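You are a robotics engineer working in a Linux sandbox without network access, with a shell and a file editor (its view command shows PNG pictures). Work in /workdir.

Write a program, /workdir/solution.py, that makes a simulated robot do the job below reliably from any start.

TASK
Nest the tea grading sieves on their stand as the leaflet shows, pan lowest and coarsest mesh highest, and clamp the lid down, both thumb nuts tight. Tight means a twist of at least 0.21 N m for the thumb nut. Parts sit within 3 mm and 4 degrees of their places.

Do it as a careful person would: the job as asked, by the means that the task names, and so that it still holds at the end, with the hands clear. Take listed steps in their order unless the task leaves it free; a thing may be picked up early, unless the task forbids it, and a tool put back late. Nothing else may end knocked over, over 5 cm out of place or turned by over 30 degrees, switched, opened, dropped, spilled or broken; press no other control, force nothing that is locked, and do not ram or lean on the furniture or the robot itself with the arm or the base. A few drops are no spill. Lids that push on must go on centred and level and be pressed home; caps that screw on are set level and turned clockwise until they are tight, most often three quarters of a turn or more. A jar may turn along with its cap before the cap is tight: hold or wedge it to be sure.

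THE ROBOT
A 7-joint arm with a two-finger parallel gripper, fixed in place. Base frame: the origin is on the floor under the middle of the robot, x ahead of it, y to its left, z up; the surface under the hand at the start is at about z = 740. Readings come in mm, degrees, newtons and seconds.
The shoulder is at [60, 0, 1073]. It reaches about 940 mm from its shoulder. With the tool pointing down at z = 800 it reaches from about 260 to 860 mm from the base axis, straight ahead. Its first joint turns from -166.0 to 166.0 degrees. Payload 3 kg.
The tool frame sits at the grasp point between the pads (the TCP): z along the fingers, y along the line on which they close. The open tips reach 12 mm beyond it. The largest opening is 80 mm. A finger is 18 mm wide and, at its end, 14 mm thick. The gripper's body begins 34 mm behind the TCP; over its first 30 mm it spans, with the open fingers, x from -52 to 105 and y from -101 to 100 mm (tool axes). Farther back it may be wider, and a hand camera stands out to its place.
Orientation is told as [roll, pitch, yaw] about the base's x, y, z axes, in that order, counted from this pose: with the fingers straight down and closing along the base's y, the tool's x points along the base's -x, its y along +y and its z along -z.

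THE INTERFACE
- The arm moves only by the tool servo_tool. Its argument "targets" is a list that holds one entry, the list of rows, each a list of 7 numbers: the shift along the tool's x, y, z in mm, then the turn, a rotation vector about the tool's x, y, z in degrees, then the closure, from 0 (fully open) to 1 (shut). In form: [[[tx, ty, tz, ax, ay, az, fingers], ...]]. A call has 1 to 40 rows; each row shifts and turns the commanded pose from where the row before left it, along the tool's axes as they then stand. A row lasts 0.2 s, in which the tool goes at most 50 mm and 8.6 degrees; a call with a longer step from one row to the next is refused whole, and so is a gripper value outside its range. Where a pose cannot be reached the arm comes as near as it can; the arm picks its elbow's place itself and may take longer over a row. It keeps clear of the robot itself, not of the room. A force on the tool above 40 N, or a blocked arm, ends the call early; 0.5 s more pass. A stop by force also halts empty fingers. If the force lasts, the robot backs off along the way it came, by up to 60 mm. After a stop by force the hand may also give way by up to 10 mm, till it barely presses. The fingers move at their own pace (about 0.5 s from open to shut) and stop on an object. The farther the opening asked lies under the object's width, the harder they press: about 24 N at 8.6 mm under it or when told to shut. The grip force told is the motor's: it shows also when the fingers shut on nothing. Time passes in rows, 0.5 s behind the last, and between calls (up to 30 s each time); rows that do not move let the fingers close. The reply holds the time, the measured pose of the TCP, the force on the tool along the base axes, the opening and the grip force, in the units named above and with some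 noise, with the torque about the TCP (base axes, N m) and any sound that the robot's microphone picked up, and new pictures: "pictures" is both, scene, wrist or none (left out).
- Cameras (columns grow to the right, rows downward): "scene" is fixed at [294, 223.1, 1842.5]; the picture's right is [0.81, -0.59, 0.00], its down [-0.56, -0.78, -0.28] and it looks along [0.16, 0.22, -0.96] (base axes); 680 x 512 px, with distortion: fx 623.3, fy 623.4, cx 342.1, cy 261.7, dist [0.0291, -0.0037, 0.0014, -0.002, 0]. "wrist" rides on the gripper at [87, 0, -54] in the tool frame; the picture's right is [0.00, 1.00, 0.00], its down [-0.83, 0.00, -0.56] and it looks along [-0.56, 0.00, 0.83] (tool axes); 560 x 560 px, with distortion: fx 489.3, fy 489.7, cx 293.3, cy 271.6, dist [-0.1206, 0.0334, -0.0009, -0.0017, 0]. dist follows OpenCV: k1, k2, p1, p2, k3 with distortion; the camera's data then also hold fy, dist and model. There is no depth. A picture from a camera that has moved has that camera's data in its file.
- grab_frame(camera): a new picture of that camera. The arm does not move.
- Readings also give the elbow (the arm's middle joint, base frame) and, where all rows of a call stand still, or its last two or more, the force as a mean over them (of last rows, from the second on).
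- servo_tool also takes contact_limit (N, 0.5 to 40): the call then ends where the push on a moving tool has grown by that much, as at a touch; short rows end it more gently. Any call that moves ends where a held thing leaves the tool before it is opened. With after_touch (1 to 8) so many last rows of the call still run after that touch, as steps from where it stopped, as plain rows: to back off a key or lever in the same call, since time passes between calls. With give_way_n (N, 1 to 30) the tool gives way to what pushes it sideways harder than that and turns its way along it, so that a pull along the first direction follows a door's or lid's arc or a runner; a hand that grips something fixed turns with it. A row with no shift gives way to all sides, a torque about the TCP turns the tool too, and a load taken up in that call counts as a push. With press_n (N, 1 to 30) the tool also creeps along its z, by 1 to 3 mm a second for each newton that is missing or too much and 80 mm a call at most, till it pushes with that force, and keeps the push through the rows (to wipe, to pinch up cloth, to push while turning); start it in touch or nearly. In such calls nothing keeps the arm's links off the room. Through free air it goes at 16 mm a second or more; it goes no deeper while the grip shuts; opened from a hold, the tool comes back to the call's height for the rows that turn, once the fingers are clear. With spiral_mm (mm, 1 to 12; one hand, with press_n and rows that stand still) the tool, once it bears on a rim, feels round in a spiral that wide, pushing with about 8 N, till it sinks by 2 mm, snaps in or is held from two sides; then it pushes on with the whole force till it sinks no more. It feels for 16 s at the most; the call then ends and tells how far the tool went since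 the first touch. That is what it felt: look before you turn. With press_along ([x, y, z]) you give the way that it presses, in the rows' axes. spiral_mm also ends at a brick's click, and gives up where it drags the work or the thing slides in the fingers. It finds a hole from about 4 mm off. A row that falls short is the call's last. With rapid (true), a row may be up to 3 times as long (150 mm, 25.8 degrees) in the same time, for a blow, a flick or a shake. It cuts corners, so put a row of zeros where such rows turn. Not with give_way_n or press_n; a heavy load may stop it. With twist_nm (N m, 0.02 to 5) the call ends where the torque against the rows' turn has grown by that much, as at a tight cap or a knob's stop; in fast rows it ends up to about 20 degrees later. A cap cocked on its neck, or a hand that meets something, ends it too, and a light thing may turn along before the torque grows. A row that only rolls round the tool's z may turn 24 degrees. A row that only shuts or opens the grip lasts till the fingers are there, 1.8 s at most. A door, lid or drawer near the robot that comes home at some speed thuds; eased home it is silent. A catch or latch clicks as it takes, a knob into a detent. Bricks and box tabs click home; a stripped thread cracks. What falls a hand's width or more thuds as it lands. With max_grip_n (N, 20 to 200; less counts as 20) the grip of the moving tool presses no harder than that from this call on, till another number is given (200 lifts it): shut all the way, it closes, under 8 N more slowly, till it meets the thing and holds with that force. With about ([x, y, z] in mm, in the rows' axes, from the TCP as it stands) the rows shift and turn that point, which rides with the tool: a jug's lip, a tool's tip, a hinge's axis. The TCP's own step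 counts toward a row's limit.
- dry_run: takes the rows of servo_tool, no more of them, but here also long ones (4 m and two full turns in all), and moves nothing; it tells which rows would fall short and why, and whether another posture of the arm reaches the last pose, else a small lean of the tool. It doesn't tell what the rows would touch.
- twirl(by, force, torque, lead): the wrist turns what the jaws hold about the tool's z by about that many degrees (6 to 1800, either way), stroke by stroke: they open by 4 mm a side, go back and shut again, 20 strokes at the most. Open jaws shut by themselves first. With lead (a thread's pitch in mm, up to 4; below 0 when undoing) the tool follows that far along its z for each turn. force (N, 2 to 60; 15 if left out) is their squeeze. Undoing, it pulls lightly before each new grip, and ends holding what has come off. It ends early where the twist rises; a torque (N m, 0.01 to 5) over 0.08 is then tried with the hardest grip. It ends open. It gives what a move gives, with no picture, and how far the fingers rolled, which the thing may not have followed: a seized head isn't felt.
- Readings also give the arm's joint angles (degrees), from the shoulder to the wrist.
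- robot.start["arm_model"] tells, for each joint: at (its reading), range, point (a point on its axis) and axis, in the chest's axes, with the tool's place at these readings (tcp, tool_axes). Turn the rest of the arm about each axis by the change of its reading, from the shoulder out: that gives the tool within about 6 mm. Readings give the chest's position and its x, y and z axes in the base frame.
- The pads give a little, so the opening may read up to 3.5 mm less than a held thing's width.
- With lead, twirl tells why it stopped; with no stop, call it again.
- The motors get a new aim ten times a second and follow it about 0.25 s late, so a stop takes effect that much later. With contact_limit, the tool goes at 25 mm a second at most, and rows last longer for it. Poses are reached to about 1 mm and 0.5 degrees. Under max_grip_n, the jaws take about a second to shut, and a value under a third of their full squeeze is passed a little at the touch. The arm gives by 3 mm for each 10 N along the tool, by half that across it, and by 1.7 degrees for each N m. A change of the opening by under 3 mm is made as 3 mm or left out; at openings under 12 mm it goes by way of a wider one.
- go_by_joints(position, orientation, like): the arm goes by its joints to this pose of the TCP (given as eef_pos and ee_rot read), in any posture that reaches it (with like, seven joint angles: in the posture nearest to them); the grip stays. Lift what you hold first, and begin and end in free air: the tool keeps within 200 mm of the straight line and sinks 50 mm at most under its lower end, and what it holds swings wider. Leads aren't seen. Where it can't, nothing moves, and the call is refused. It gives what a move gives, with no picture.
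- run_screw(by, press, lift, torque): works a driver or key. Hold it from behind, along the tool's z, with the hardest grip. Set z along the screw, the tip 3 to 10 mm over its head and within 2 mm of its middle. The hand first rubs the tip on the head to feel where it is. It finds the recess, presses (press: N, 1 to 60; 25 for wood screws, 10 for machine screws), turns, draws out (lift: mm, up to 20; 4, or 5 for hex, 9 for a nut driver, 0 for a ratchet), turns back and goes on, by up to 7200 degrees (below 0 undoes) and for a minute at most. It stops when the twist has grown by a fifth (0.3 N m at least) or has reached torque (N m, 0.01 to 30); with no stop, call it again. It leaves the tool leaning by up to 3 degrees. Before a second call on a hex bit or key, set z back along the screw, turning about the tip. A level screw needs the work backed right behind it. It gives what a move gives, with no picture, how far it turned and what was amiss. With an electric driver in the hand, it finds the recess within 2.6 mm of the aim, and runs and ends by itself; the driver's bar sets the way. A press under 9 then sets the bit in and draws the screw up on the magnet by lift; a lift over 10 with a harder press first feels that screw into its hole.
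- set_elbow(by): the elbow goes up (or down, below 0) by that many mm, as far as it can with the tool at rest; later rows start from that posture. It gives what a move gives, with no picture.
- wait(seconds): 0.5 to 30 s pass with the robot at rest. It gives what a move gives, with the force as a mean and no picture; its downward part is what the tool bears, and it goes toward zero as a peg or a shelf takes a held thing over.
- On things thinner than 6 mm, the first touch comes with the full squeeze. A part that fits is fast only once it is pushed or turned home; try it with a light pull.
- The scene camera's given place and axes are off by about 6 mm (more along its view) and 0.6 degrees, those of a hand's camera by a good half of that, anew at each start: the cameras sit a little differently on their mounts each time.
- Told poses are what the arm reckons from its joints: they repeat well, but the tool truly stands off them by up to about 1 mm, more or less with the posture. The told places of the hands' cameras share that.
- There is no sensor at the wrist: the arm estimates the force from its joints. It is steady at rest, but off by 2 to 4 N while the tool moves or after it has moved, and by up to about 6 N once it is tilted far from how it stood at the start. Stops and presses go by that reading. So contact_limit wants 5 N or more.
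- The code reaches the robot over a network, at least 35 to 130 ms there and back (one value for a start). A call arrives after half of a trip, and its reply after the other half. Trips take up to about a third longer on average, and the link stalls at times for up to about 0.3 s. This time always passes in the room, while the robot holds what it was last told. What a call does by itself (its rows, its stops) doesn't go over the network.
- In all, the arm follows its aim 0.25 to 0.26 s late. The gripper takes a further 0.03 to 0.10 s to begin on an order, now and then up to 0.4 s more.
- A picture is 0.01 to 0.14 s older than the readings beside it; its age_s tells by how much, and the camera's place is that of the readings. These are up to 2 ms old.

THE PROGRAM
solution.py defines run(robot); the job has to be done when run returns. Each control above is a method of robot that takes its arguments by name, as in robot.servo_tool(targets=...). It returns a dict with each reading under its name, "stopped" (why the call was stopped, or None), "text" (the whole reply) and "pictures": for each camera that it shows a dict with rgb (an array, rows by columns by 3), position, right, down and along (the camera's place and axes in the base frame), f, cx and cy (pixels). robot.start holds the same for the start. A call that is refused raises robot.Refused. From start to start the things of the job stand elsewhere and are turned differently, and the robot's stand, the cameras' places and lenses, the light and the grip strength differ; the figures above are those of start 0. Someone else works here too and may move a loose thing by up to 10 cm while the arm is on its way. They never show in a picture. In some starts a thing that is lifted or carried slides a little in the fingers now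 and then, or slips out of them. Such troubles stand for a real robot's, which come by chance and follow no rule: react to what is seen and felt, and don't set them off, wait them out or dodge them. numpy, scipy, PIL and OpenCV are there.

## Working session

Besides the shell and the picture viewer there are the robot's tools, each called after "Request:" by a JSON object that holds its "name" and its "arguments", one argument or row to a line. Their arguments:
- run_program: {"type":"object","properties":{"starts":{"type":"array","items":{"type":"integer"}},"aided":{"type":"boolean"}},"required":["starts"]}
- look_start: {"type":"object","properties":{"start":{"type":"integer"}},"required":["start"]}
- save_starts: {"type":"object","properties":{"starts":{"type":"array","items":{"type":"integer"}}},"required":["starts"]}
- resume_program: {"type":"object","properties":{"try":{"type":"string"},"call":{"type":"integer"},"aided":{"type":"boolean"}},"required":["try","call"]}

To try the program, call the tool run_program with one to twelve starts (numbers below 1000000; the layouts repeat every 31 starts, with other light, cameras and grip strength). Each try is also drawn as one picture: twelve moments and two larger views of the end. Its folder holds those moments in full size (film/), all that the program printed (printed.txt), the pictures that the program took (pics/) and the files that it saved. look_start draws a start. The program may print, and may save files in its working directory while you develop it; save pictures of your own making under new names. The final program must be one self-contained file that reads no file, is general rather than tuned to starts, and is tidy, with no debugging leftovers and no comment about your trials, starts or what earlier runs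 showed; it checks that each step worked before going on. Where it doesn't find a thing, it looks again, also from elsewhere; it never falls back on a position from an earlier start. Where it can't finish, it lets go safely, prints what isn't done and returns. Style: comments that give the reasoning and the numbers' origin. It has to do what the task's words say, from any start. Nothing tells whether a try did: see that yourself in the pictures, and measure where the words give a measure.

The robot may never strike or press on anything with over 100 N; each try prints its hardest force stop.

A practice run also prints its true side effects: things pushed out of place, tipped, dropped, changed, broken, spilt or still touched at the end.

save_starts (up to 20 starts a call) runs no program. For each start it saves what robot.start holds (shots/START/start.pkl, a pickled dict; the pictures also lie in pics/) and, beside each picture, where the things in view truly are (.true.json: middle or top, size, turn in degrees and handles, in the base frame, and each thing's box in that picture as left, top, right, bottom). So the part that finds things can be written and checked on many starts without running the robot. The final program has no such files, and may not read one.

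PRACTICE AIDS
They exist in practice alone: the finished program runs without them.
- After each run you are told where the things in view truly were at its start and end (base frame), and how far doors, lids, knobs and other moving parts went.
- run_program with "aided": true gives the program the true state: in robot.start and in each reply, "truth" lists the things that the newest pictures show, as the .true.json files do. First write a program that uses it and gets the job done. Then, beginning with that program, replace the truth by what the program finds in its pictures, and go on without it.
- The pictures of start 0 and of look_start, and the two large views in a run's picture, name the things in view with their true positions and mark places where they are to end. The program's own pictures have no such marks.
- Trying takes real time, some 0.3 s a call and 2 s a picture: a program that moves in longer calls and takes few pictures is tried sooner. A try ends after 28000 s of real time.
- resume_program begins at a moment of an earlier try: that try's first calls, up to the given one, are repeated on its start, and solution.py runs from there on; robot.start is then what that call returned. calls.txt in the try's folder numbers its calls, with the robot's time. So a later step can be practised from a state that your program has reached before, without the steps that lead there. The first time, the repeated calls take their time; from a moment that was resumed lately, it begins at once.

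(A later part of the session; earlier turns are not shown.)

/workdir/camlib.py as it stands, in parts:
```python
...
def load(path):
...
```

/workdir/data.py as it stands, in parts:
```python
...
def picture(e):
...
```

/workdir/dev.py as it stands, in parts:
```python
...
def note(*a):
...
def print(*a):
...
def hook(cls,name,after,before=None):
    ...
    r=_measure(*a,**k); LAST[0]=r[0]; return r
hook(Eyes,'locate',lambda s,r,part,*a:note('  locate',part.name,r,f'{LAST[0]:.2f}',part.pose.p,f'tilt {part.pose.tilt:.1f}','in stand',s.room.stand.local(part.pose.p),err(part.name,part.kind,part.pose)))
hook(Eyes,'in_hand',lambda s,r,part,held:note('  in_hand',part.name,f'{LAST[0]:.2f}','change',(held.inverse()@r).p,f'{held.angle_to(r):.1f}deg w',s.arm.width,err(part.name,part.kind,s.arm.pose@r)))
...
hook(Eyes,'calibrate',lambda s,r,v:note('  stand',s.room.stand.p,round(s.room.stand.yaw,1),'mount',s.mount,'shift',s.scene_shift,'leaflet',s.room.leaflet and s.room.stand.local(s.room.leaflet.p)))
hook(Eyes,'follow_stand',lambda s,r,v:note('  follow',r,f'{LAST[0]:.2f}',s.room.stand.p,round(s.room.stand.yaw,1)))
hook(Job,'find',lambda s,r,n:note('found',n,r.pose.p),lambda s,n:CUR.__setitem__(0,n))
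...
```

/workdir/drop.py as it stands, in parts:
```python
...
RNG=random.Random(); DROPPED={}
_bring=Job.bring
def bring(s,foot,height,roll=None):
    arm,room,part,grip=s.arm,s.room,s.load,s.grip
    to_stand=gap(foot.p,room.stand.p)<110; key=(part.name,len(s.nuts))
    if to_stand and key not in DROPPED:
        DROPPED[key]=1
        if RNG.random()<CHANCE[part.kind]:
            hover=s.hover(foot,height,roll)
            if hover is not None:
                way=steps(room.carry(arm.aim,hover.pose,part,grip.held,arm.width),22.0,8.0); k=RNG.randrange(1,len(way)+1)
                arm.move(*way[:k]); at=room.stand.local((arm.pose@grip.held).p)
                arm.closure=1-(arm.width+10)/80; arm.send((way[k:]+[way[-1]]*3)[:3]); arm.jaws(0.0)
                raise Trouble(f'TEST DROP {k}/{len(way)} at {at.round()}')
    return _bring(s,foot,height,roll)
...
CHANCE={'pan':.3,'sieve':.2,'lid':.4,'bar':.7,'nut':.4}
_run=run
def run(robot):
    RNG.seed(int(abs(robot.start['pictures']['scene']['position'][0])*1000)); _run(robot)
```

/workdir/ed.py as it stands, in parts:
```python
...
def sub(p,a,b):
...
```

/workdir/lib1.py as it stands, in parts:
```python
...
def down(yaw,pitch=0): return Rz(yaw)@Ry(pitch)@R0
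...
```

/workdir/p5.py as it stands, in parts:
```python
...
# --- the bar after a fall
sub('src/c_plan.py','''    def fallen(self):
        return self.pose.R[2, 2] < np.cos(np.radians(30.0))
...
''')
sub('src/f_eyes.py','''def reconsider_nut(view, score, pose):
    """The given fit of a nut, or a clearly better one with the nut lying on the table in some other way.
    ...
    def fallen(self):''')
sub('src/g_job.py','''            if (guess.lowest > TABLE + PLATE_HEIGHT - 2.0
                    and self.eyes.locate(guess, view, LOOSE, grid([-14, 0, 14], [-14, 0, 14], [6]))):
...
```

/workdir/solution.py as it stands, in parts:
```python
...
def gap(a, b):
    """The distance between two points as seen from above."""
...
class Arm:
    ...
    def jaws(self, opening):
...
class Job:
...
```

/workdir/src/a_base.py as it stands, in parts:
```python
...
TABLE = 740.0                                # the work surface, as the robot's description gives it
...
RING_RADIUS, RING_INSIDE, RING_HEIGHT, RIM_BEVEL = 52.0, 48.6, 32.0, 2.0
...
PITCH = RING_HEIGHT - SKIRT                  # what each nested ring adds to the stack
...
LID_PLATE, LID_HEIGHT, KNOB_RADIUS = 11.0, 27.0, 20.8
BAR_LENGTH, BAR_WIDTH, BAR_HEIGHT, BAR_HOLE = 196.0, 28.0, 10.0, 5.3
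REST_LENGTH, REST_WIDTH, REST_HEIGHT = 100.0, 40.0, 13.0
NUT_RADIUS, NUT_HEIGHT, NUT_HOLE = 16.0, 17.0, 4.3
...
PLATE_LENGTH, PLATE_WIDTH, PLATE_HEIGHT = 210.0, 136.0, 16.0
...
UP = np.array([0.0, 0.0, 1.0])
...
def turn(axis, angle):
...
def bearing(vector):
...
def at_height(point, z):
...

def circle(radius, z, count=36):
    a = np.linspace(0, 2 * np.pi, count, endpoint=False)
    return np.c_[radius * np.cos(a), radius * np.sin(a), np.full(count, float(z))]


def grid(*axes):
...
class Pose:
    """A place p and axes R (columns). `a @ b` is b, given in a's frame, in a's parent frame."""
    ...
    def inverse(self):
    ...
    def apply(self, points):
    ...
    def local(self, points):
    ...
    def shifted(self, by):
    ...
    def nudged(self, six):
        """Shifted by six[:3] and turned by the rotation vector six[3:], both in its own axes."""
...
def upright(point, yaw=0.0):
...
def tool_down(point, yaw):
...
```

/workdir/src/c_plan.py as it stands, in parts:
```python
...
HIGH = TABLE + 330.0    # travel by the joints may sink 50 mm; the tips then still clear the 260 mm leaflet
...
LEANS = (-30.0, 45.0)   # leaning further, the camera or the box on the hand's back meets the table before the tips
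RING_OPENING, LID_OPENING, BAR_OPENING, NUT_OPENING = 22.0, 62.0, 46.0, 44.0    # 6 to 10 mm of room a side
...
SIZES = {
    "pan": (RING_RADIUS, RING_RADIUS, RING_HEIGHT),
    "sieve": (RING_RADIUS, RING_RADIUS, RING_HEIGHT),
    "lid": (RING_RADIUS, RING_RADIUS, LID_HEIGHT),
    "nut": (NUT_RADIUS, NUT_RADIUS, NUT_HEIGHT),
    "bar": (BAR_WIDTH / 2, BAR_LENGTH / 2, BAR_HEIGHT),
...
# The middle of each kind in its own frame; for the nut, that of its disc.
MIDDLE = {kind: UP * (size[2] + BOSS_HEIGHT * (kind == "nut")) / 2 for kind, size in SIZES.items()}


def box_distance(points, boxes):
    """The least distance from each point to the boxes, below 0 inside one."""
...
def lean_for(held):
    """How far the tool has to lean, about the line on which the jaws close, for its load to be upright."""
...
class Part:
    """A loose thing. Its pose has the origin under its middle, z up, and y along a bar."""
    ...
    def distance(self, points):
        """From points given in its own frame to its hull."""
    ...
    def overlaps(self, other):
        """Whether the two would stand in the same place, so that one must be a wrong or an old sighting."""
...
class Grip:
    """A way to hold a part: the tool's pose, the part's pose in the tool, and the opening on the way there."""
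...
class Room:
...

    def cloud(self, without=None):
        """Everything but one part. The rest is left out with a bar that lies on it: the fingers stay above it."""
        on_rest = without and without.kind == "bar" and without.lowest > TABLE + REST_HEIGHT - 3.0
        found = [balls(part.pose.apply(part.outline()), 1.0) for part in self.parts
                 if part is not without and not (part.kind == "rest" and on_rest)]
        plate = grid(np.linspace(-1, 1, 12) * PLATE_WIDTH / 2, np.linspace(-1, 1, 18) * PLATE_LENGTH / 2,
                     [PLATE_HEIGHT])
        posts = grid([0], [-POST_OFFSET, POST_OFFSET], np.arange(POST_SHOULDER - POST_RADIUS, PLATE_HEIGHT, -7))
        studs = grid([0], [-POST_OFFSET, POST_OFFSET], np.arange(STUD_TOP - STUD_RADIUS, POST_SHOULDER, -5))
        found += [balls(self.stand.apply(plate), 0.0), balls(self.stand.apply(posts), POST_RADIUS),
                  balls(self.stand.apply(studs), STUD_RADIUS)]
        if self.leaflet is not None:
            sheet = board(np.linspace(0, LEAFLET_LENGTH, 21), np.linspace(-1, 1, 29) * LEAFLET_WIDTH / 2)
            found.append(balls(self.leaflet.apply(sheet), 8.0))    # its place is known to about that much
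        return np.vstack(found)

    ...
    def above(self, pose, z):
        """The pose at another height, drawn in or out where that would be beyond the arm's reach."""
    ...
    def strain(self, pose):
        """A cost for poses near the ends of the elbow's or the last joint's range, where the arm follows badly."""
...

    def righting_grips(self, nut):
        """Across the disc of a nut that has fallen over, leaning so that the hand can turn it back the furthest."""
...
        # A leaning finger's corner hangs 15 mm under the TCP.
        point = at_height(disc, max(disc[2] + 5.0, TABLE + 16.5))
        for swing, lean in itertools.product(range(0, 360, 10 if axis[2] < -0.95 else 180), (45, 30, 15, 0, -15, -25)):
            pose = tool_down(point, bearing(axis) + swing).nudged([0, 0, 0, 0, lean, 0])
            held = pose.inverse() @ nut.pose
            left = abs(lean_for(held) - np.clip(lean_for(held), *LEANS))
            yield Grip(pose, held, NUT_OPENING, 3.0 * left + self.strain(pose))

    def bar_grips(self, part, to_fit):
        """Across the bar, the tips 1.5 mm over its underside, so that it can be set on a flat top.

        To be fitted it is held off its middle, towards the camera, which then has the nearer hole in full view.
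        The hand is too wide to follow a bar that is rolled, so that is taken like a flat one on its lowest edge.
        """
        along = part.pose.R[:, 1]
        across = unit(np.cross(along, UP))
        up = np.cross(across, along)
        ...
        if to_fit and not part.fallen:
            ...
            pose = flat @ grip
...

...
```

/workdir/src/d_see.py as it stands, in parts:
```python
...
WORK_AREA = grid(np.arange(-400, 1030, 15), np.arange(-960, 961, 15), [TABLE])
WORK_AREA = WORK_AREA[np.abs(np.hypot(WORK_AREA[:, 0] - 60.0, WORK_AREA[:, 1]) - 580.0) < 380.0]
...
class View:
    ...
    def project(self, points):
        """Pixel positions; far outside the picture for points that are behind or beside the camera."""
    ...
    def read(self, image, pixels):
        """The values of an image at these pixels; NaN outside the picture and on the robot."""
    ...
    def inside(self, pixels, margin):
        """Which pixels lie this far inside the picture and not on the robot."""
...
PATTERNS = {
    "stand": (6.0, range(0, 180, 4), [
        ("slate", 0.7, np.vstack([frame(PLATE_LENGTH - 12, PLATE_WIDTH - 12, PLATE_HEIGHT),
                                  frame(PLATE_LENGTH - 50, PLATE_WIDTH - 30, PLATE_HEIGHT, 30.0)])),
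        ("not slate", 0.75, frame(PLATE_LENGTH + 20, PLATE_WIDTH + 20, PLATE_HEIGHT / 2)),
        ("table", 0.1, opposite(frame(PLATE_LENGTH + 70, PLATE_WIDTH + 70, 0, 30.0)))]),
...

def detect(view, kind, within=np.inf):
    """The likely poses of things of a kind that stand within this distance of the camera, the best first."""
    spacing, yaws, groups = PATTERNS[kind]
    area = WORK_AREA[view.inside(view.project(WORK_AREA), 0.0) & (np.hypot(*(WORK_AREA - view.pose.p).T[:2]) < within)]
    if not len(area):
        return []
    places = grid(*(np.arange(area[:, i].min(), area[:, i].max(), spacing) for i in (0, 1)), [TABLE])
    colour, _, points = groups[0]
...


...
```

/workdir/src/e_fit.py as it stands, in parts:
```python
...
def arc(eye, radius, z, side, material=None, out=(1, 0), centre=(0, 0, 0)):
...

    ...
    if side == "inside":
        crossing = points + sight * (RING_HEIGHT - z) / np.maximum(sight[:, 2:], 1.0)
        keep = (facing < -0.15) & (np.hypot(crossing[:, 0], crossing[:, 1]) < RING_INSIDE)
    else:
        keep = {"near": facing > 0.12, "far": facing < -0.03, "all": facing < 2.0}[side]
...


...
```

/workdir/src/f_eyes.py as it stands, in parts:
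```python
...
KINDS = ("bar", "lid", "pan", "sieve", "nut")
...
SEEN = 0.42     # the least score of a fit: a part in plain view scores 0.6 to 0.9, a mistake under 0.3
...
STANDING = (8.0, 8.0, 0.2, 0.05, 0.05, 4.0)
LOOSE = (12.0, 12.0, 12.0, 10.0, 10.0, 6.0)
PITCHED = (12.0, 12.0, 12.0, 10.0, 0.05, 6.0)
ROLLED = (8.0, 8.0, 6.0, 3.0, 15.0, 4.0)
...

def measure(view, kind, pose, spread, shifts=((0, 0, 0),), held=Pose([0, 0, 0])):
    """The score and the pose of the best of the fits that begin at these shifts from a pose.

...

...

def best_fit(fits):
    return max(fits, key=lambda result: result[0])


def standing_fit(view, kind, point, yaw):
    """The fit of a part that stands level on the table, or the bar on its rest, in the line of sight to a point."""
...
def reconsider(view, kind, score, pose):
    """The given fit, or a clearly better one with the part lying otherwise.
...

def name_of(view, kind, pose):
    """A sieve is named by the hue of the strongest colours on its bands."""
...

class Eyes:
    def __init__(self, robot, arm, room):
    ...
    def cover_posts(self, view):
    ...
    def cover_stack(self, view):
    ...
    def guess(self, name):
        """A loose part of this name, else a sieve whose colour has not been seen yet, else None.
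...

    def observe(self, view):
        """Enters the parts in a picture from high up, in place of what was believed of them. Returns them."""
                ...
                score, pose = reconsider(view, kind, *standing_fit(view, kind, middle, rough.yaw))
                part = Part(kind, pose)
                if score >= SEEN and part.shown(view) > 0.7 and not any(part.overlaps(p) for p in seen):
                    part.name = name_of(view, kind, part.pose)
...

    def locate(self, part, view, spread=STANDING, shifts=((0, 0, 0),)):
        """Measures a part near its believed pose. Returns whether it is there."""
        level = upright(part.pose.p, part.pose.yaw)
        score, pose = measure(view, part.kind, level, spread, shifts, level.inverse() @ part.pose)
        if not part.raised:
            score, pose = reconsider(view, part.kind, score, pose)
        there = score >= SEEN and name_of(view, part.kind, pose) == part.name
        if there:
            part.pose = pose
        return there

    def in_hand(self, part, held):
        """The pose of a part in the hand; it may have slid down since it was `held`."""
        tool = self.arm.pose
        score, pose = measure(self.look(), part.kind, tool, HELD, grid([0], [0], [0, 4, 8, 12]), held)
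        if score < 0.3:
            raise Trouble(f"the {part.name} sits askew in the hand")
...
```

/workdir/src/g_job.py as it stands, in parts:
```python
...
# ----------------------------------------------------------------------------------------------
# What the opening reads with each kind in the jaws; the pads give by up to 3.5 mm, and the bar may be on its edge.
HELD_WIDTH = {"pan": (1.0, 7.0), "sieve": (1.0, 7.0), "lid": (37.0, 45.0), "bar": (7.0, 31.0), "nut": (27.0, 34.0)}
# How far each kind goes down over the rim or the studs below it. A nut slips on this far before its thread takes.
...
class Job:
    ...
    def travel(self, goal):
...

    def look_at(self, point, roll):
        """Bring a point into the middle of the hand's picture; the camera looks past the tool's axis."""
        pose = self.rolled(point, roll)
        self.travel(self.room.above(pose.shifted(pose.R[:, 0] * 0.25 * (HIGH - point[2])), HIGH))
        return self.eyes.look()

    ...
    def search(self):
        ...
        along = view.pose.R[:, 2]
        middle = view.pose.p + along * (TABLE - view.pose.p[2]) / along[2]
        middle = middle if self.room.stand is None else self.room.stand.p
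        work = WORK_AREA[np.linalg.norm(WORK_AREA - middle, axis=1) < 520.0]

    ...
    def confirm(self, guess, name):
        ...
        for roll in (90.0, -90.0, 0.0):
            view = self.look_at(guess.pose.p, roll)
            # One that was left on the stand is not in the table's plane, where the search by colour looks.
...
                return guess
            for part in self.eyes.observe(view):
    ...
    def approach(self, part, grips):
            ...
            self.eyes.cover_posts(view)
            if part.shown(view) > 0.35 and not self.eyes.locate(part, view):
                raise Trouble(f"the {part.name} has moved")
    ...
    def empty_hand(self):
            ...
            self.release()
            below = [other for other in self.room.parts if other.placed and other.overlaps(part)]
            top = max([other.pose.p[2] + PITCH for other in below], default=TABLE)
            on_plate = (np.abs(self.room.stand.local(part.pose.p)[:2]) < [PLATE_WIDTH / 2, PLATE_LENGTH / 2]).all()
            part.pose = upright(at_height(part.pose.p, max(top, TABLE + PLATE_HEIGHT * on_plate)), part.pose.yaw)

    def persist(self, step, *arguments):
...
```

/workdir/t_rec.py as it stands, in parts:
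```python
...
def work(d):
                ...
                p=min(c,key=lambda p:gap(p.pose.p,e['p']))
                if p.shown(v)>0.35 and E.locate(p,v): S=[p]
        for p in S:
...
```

```bash
cd /workdir && cp -r src src_040 && cat > p6.py <<'EOF'
from ed import sub
# ---- geometry and room
sub('src/a_base.py','''def circle(radius''','''def crossing(eye, point, z):
    """Where the line of sight from `eye` through a point is at this height."""
    return eye + (point - eye) * (z - eye[2]) / (point[2] - eye[2])


def circle(radius''')
sub('src/e_fit.py','''        crossing = points + sight * (RING_HEIGHT - z) / np.maximum(sight[:, 2:], 1.0)
        keep = (facing < -0.15) & (np.hypot(crossing[:, 0], crossing[:, 1]) < RING_INSIDE)
''','''        at_rim = points + sight * (RING_HEIGHT - z) / np.maximum(sight[:, 2:], 1.0)
        keep = (facing < -0.15) & (np.hypot(at_rim[:, 0], at_rim[:, 1]) < RING_INSIDE)
''')
sub('src/c_plan.py','''for kind, size in SIZES.items()}
''','''for kind, size in SIZES.items()}
# How far over its own foot each kind bears what is dropped on it.
BEARING = {"pan": PITCH, "sieve": PITCH, "lid": LID_PLATE, "bar": BAR_HEIGHT, "nut": NUT_HEIGHT}
''')
sub('src/c_plan.py','''    def cloud(self, without=None):''','''    def floor(self, kind, eye, point):
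        """The height of what a part lies on if its middle is in this line of sight: the stack, the plate or the table."""
        def spot(pose, z):
            return pose.local([crossing(eye, point, z + MIDDLE[kind][2])]) * [1, 1, 0]

        tops = [(part.pose.p[2] + BEARING[part.kind], part) for part in self.parts if part.placed]
        floors = [z for z, part in tops if part.distance(spot(part.pose, z))[0] < 3.0]
        on_plate = (np.abs(spot(self.stand, TABLE + PLATE_HEIGHT)) < [PLATE_WIDTH / 2 + 3, PLATE_LENGTH / 2 + 3, 1]).all()
        return max(floors, default=TABLE + PLATE_HEIGHT * on_plate)

    def cloud(self, without=None):''')
s=open('src/c_plan.py').read()
a=s.index('    def righting_grips'); b=s.index('    def bar_grips')
s=s[:a]+'''    def righting_grips(self, nut):
        """Across the disc of a nut that has fallen over, leaning so that the hand can turn it back the furthest.

        Where there is no room for that, it is only fetched out: from any side, or by the top of its two faces
        if it has rolled against the stand's plate.
        """
        disc, axis = nut.pose.apply(MIDDLE["nut"]), nut.pose.R[:, 2]
        # A leaning finger's corner hangs 15 mm under the TCP.
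        point = at_height(disc, max(disc[2] + 5.0, nut.lowest + 16.5))
        for swing, lean, lift in itertools.product(range(0, 360, 10), (45, 30, 15, 0, -15, -25), (0.0, 11.0)):
            pose = tool_down(point + UP * lift, bearing(axis) + swing).nudged([0, 0, 0, 0, lean, 0])
            held, off_faces = pose.inverse() @ nut.pose, abs(swing % 180 - 90)
            if not lift and (off_faces == 90 or axis[2] < -0.95):
                left = abs(lean_for(held) - np.clip(lean_for(held), *LEANS))
                yield Grip(pose, held, NUT_OPENING, 3.0 * left + self.strain(pose))
            elif not lift or off_faces <= 50 and abs(axis[2]) < 0.3:
                yield Grip(pose, held, NUT_OPENING, 600.0 + lift + 0.2 * off_faces + self.strain(pose), True)

'''+s[b:]
open('src/c_plan.py','w').write(s)
# ---- the search by colour at any level
sub('src/d_see.py','''def detect(view, kind, within=np.inf):
    """The likely poses of things of a kind that stand within this distance of the camera, the best first."""
    spacing, yaws, groups = PATTERNS[kind]
    area = WORK_AREA[view.inside(view.project(WORK_AREA), 0.0) & (np.hypot(*(WORK_AREA - view.pose.p).T[:2]) < within)]
''','''def detect(view, kind, area=WORK_AREA):
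    """The likely poses of things of a kind that stand in a level area, the best first."""
    spacing, yaws, groups = PATTERNS[kind]
    area = area[view.inside(view.project(area), 0.0)]
''')
sub('src/d_see.py','for i in (0, 1)), [TABLE])','for i in (0, 1)), [area[0, 2]])')
# ---- eyes
s=open('src/f_eyes.py').read()
a=s.index('def best_fit'); b=s.index('def name_of')
s=s[:a]+'''def measure_again(view, part, spread, shifts=((0, 0, 0),)):
    """The fit of a part from its believed pose; the spread and the shifts are along level axes."""
    level = upright(part.pose.p, part.pose.yaw)
    return measure(view, part.kind, level, spread, shifts, level.inverse() @ part.pose)


def standing_fit(view, kind, point, yaw, floor):
    """The fit of a part that stands level in the line of sight to a point. The bar may also be on its rest."""
    levels = (floor, floor + REST_HEIGHT) if kind == "bar" else (floor,)
    feet = [crossing(view.pose.p, point, z + MIDDLE[kind][2]) - MIDDLE[kind] for z in levels]
    shifts = grid([0], [0, -18, 18, -36, 36] if kind == "bar" else [0], [0])    # a bar's ends are easily missed
    return best_fit(measure(view, kind, upright(foot, yaw), STANDING, shifts) for foot in feet)


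def fallen_fit(view, kind, point, yaw, floor):
    """The best of the fits that begin from the ways in which a part may lie there after a fall."""
    def resting(swing, tilt, spread, shifts=((0, 0, 0),)):
        part = Part(kind, Pose([0, 0, 0], turn(UP, swing) @ turn([0, 1, 0], tilt)))
        middle = part.pose.apply(MIDDLE[kind])
        start = upright(crossing(view.pose.p, point, floor + middle[2] - part.lowest), yaw)
        return measure(view, kind, start, spread, shifts, part.pose.shifted(-middle))

    if kind == "nut":
        # It can stand, lean on its boss and its disc, lie on its rim, or lie upside down.
        return best_fit(resting(swing, tilt, STANDING[:5] + (15.0,))
                        for swing, tilt in [(0, 0), *itertools.product(range(0, 360, 30), (44, 90)), (0, 180)])
    # The others may lie on the edge of something. The narrow bar can then be rolled far over.
    rolled = [resting(0, roll, ROLLED) for roll in (-50, -25, 25, 50, 90) if kind == "bar"]
    return best_fit([resting(0, 0, PITCHED if kind == "bar" else LOOSE, grid([-8, 8], [-8, 8], [10]))]
                    + [(score, pose) for score, pose in rolled if Part(kind, pose).fallen])


'''+s[b:]
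s=s.replace('''def measure(view, kind, pose, spread''','''def best_fit(fits):
    return max(fits, key=lambda result: result[0])


def measure(view, kind, pose, spread''')
a=s.index('    def observe'); b=s.index('                part = Part(kind, pose)\n')
s=s[:a]+'''    def reconsider(self, view, kind, score, pose):
        """The given fit, or a clearly better one with the part lying otherwise.

        A nut or a bar has much the same outline however it lies, so a wrong fit of theirs still scores up to 0.7.
        """
        doubt, margin = {"nut": (0.75, 0.08), "bar": (0.75, 0.12)}.get(kind, (0.55, 0.15))
        if score >= doubt:
            return score, pose
        floor = self.room.floor(kind, view.pose.p, pose.apply(MIDDLE[kind]))
        other, lying = fallen_fit(view, kind, pose.apply(MIDDLE[kind]), pose.yaw, floor)
        # The freer fit may only have found the place that the first one missed.
        score, pose = best_fit([(score, pose), standing_fit(view, kind, lying.apply(MIDDLE[kind]), lying.yaw, floor)])
        height = Part(kind, lying).lowest - floor
        if other > max(score + margin, 0.55) and -6.0 < height < 45.0:
            return other, lying.shifted(UP * max(0.0, -height))
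        return score, pose

    def examine(self, view, kind, rough):
        """The fit of what the search by colour has found. That takes the bar to be on its rest."""
        middle = rough.apply(MIDDLE[kind]) + UP * REST_HEIGHT * (kind == "bar")
        floor = self.room.floor(kind, view.pose.p, middle)
        return self.reconsider(view, kind, *standing_fit(view, kind, middle, rough.yaw, floor))

    def observe(self, view):
        """Enters the parts in a picture from high up, in place of what was believed of them. Returns them."""
        self.cover_posts(view)
        self.cover_stack(view)
        near = WORK_AREA[np.linalg.norm((WORK_AREA - view.pose.p)[:, :2], axis=1) < 420.0]
        seen = []
        for kind in KINDS:
            for rough in detect(view, kind, near):
                score, pose = self.examine(view, kind, rough)
'''+s[b:]
a=s.index('    def locate'); b=s.index('    def in_hand')
s=s[:a]+'''    def locate(self, part, view, spread=STANDING, shifts=((0, 0, 0),)):
        """Measures a part near its believed pose. Returns whether it is there."""
        return accept(view, part, *measure_again(view, part, spread, shifts))

    def follow(self, part, view):
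        """The same for a loose part, which may turn out to lie otherwise than it seemed from further off."""
        return accept(view, part, *self.reconsider(view, part.kind, *measure_again(view, part, STANDING)))

    def seek(self, part, view):
        """The same for a part that has come down on the stand, where it may have slid or bounced some way."""
        around = part.pose.p + grid(np.arange(-70, 71, 14), np.arange(-70, 71, 14), [0])
        return (self.locate(part, view, LOOSE, grid([-14, 0, 14], [-14, 0, 14], [6]))
                or any(accept(view, part, *self.examine(view, part.kind, rough))
                       for rough in detect(view, part.kind, around)))

'''+s[b:]
s=s.replace('''class Eyes:''','''def accept(view, part, score, pose):
    """Gives a part the pose of a fit if that is good and shows this very part. Returns whether it does."""
    there = score >= SEEN and name_of(view, part.kind, pose) == part.name
    if there:
        part.pose = pose
    return there


class Eyes:''')
open('src/f_eyes.py','w').write(s)
# ---- job
sub('src/g_job.py','"nut": (27.0, 34.0)}','"nut": (7.0, 35.0)}')
sub('src/g_job.py','''# What the opening reads with each kind in the jaws; the pads give by up to 3.5 mm, and the bar may be on its edge.
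''','''# What the opening reads with each kind in the jaws. The pads give by up to 3.5 mm; a fallen bar or nut may be held
# by its faces.
''')
sub('src/g_job.py','''    def look_at(self, point, roll):
        """Bring a point into the middle of the hand's picture; the camera looks past the tool's axis."""
        pose = self.rolled(point, roll)
        self.travel(self.room.above(pose.shifted(pose.R[:, 0] * 0.25 * (HIGH - point[2])), HIGH))
''','''    def look_at(self, point, roll, z=HIGH):
        """Bring a point into the middle of the hand's picture; the camera looks past the tool's axis."""
        pose = self.rolled(point, roll)
        self.travel(self.room.above(pose.shifted(pose.R[:, 0] * 0.25 * (z - point[2])), z))
''')
sub('src/g_job.py','''            view = self.look_at(guess.pose.p, roll)
            # One that was left on the stand is not in the table's plane, where the search by colour looks.
            if guess.raised and self.eyes.locate(guess, view, LOOSE, grid([-14, 0, 14], [-14, 0, 14], [6])):
''','''            # From 250 mm the whole bar is in the picture.
            view = self.look_at(guess.pose.p, roll, max(HIGH, guess.pose.p[2] + 250.0))
            if guess.raised and self.eyes.seek(guess, view):
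''')
sub('src/g_job.py','not self.eyes.locate(part, view):','not self.eyes.follow(part, view):')
sub('src/g_job.py','''            below = [other for other in self.room.parts if other.placed and other.overlaps(part)]
            top = max([other.pose.p[2] + PITCH for other in below], default=TABLE)
            on_plate = (np.abs(self.room.stand.local(part.pose.p)[:2]) < [PLATE_WIDTH / 2, PLATE_LENGTH / 2]).all()
            part.pose = upright(at_height(part.pose.p, max(top, TABLE + PLATE_HEIGHT * on_plate)), part.pose.yaw)
''','''            floor = self.room.floor(part.kind, part.pose.p + UP, part.pose.p)
            part.pose = upright(at_height(part.pose.p, floor), part.pose.yaw)
''')
sub('src/g_job.py','''        middle = view.pose.p + along * (TABLE - view.pose.p[2]) / along[2]
        middle = middle if self.room.stand is None else self.room.stand.p
''','''        middle = crossing(view.pose.p, view.pose.p + along, TABLE) if self.room.stand is None else self.room.stand.p
''')
EOF
python p6.py && python build.py && awk 'length>120' solution.py; python unused.py
sed -i 's/E.locate(p,v)/getattr(E,"follow",E.locate)(p,v)/' t_rec.py; python t_rec.py 25 | head -30; echo; SRC=src_040 python t_rec.py 40 | head -30
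```

```text
1838 lines
        """The height of what a part lies on if its middle is in this line of sight: the stack, the plate or the table."""
        on_plate = (np.abs(spot(self.stand, TABLE + PLATE_HEIGHT)) < [PLATE_WIDTH / 2 + 3, PLATE_LENGTH / 2 + 3, 1]).all()
['__matmul__']
obs 1185 parts; mean err 4.46
loc 593 parts; mean err 1.13
025_start93 47 obs bar err 24.5 tilt err 2 dz 15.6
040_start136 58 obs bar err 194.3 tilt err 57 dz -158.9
040_start136 58 obs bar err 267.4 tilt err 0 dz -171.0
040_start136 65 obs bar err 198.1 tilt err 0 dz -158.0
040_start136 66 obs bar err 199.9 tilt err 0 dz -158.0
040_start136 67 obs bar err 194.6 tilt err 0 dz -158.0
040_start136 68 obs bar err 212.2 tilt err 0 dz -171.0
040_start136 71 obs bar err 191.4 tilt err 0 dz -158.0
040_start136 74 obs bar err 197.8 tilt err 0 dz -158.0
040_start136 77 obs bar err 208.1 tilt err 0 dz -171.0
040_start136 80 obs bar err 192.6 tilt err 0 dz -158.0
040_start136 83 obs bar err 195.6 tilt err 0 dz -158.0
040_start136 86 obs bar err 192.6 tilt err 0 dz -158.0
040_start136 89 obs bar err 194.9 tilt err 0 dz -158.0
040_start136 92 obs bar err 193.3 tilt err 0 dz -158.0
040_start136 95 obs bar err 194.2 tilt err 0 dz -158.0
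040_start136 98 obs bar err 193.7 tilt err 0 dz -158.0
040_start136 101 obs bar err 194.1 tilt err 0 dz -158.0
040_start136 104 obs bar err 193.8 tilt err 0 dz -158.0
040_start136 107 obs bar err 193.2 tilt err 0 dz -158.0
040_start137 63 obs bar err 0.6 tilt err -180 dz -0.0
040_start137 64 obs bar err 0.7 tilt err -180 dz -0.0
040_start137 65 loc bar err 0.3 tilt err -180 dz 0.0
040_start137 66 loc bar err 0.3 tilt err -180 dz -0.0
040_start143 72 obs bar err 0.0 tilt err -180 dz -0.0
040_start143 73 loc bar err 0.3 tilt err -180 dz -0.2
040_start143 74 loc bar err 0.6 tilt err -180 dz -0.2

obs 472 parts; mean err 9.85
loc 302 parts; mean err 1.22
040_start134 70 obs nut err 16.6 tilt err 0 dz -15.5
040_start134 71 obs nut err 15.7 tilt err 0 dz -15.5
040_start134 72 obs nut err 17.6 tilt err 0 dz -15.5
040_start134 75 obs nut err 17.4 tilt err 0 dz -15.5
040_start134 78 obs nut err 17.5 tilt err 0 dz -15.5
040_start134 81 obs nut err 17.4 tilt err 0 dz -15.5
040_start134 84 obs nut err 17.6 tilt err 0 dz -15.5
040_start134 87 obs nut err 17.5 tilt err 0 dz -15.5
040_start134 90 obs nut err 17.6 tilt err 0 dz -15.5
040_start134 93 obs nut err 17.4 tilt err 0 dz -15.5
040_start134 96 obs nut err 17.4 tilt err 0 dz -15.5
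040_start134 99 obs nut err 17.4 tilt err 0 dz -15.5
040_start134 102 obs nut err 17.5 tilt err 0 dz -15.5
040_start134 105 obs nut err 17.4 tilt err 0 dz -15.5
040_start134 108 obs nut err 17.5 tilt err 0 dz -15.5
040_start134 111 obs nut err 17.4 tilt err 0 dz -15.5
040_start136 58 obs bar err 195.8 tilt err 57 dz -160.0
040_start136 58 obs bar err 247.0 tilt err 0 dz -158.0
040_start136 65 obs bar err 198.1 tilt err 0 dz -158.0
040_start136 66 obs bar err 199.9 tilt err 0 dz -158.0
040_start136 67 obs bar err 194.6 tilt err 0 dz -158.0
040_start136 68 obs bar err 212.2 tilt err 0 dz -171.0
040_start136 71 obs bar err 191.4 tilt err 0 dz -158.0
040_start136 74 obs bar err 197.8 tilt err 0 dz -158.0
040_start136 77 obs bar err 208.1 tilt err 0 dz -171.0
040_start136 80 obs bar err 192.6 tilt err 0 dz -158.0
040_start136 83 obs bar err 195.6 tilt err 0 dz -158.0
040_start136 86 obs bar err 192.6 tilt err 0 dz -158.0
```

```bash
cd /workdir && python - <<'EOF'
from ed import sub
sub('src/c_plan.py','''        """The height of what a part lies on if its middle is in this line of sight: the stack, the plate or the table."""''','''        """The height of what a part lies on if its middle is in this line of sight: stack, plate or table."""''')
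sub('src/c_plan.py','''        on_plate = (np.abs(spot(self.stand, TABLE + PLATE_HEIGHT)) < [PLATE_WIDTH / 2 + 3, PLATE_LENGTH / 2 + 3, 1]).all()
        return max(floors, default=TABLE + PLATE_HEIGHT * on_plate)
''','''        beyond = np.abs(spot(self.stand, TABLE + PLATE_HEIGHT)) - [PLATE_WIDTH / 2, PLATE_LENGTH / 2, 0]
        return max(floors, default=TABLE + PLATE_HEIGHT * (beyond.max() < 3.0))
''')
import json,glob
seeds=[]
for s in (134,135,136):
    f=sorted(glob.glob(f'/workdir/runs/040_start{s}/pics/*scene.json'))[0]; seeds.append(int(abs(json.load(open(f))['position'][0])*1000))
print(seeds)
s=open('drop.py').read()
s=s.replace("k=RNG.randrange(1,len(way)+1)","k=RNG.randrange(1,len(way)+1) if OLD[0] else RNG.choice([i+1 for i,p in enumerate(way) if gap((p@grip.held).p,foot.p)<LATE[part.kind]])")
s=s.replace("    RNG.seed(int(abs(robot.start['pictures']['scene']['position'][0])*1000)); _run(robot)",f"""    seed=int(abs(robot.start['pictures']['scene']['position'][0])*1000); RNG.seed(seed); OLD[0]=min(abs(seed-x) for x in {seeds})<3
    if not OLD[0]: CHANCE.update(pan=.4,sieve=.15,lid=.4,bar=.8,nut=.5)
    _run(robot)""")
s=s.replace("_bring=Job.bring","OLD=[0]; LATE={'pan':110,'sieve':110,'lid':100,'bar':90,'nut':110}\n_bring=Job.bring")
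open('drop.py','w').write(s)
d=open('dev.py').read()
d=d.replace("hook(Eyes,'locate',lambda s,r,part,*a:note('  locate',part.name","for _n in('locate','follow','seek'): hook(Eyes,_n,lambda s,r,part,*a,_n=_n:note('  '+_n,part.name")
d=d.replace("note('  follow',r,","note('  stand',r,")
open('dev.py','w').write(d)
EOF
python build.py && awk 'length>120' solution.py; python build.py dev.py drop.py
```

```text
[580100, 239800, 395000]
1838 lines
1922 lines
```

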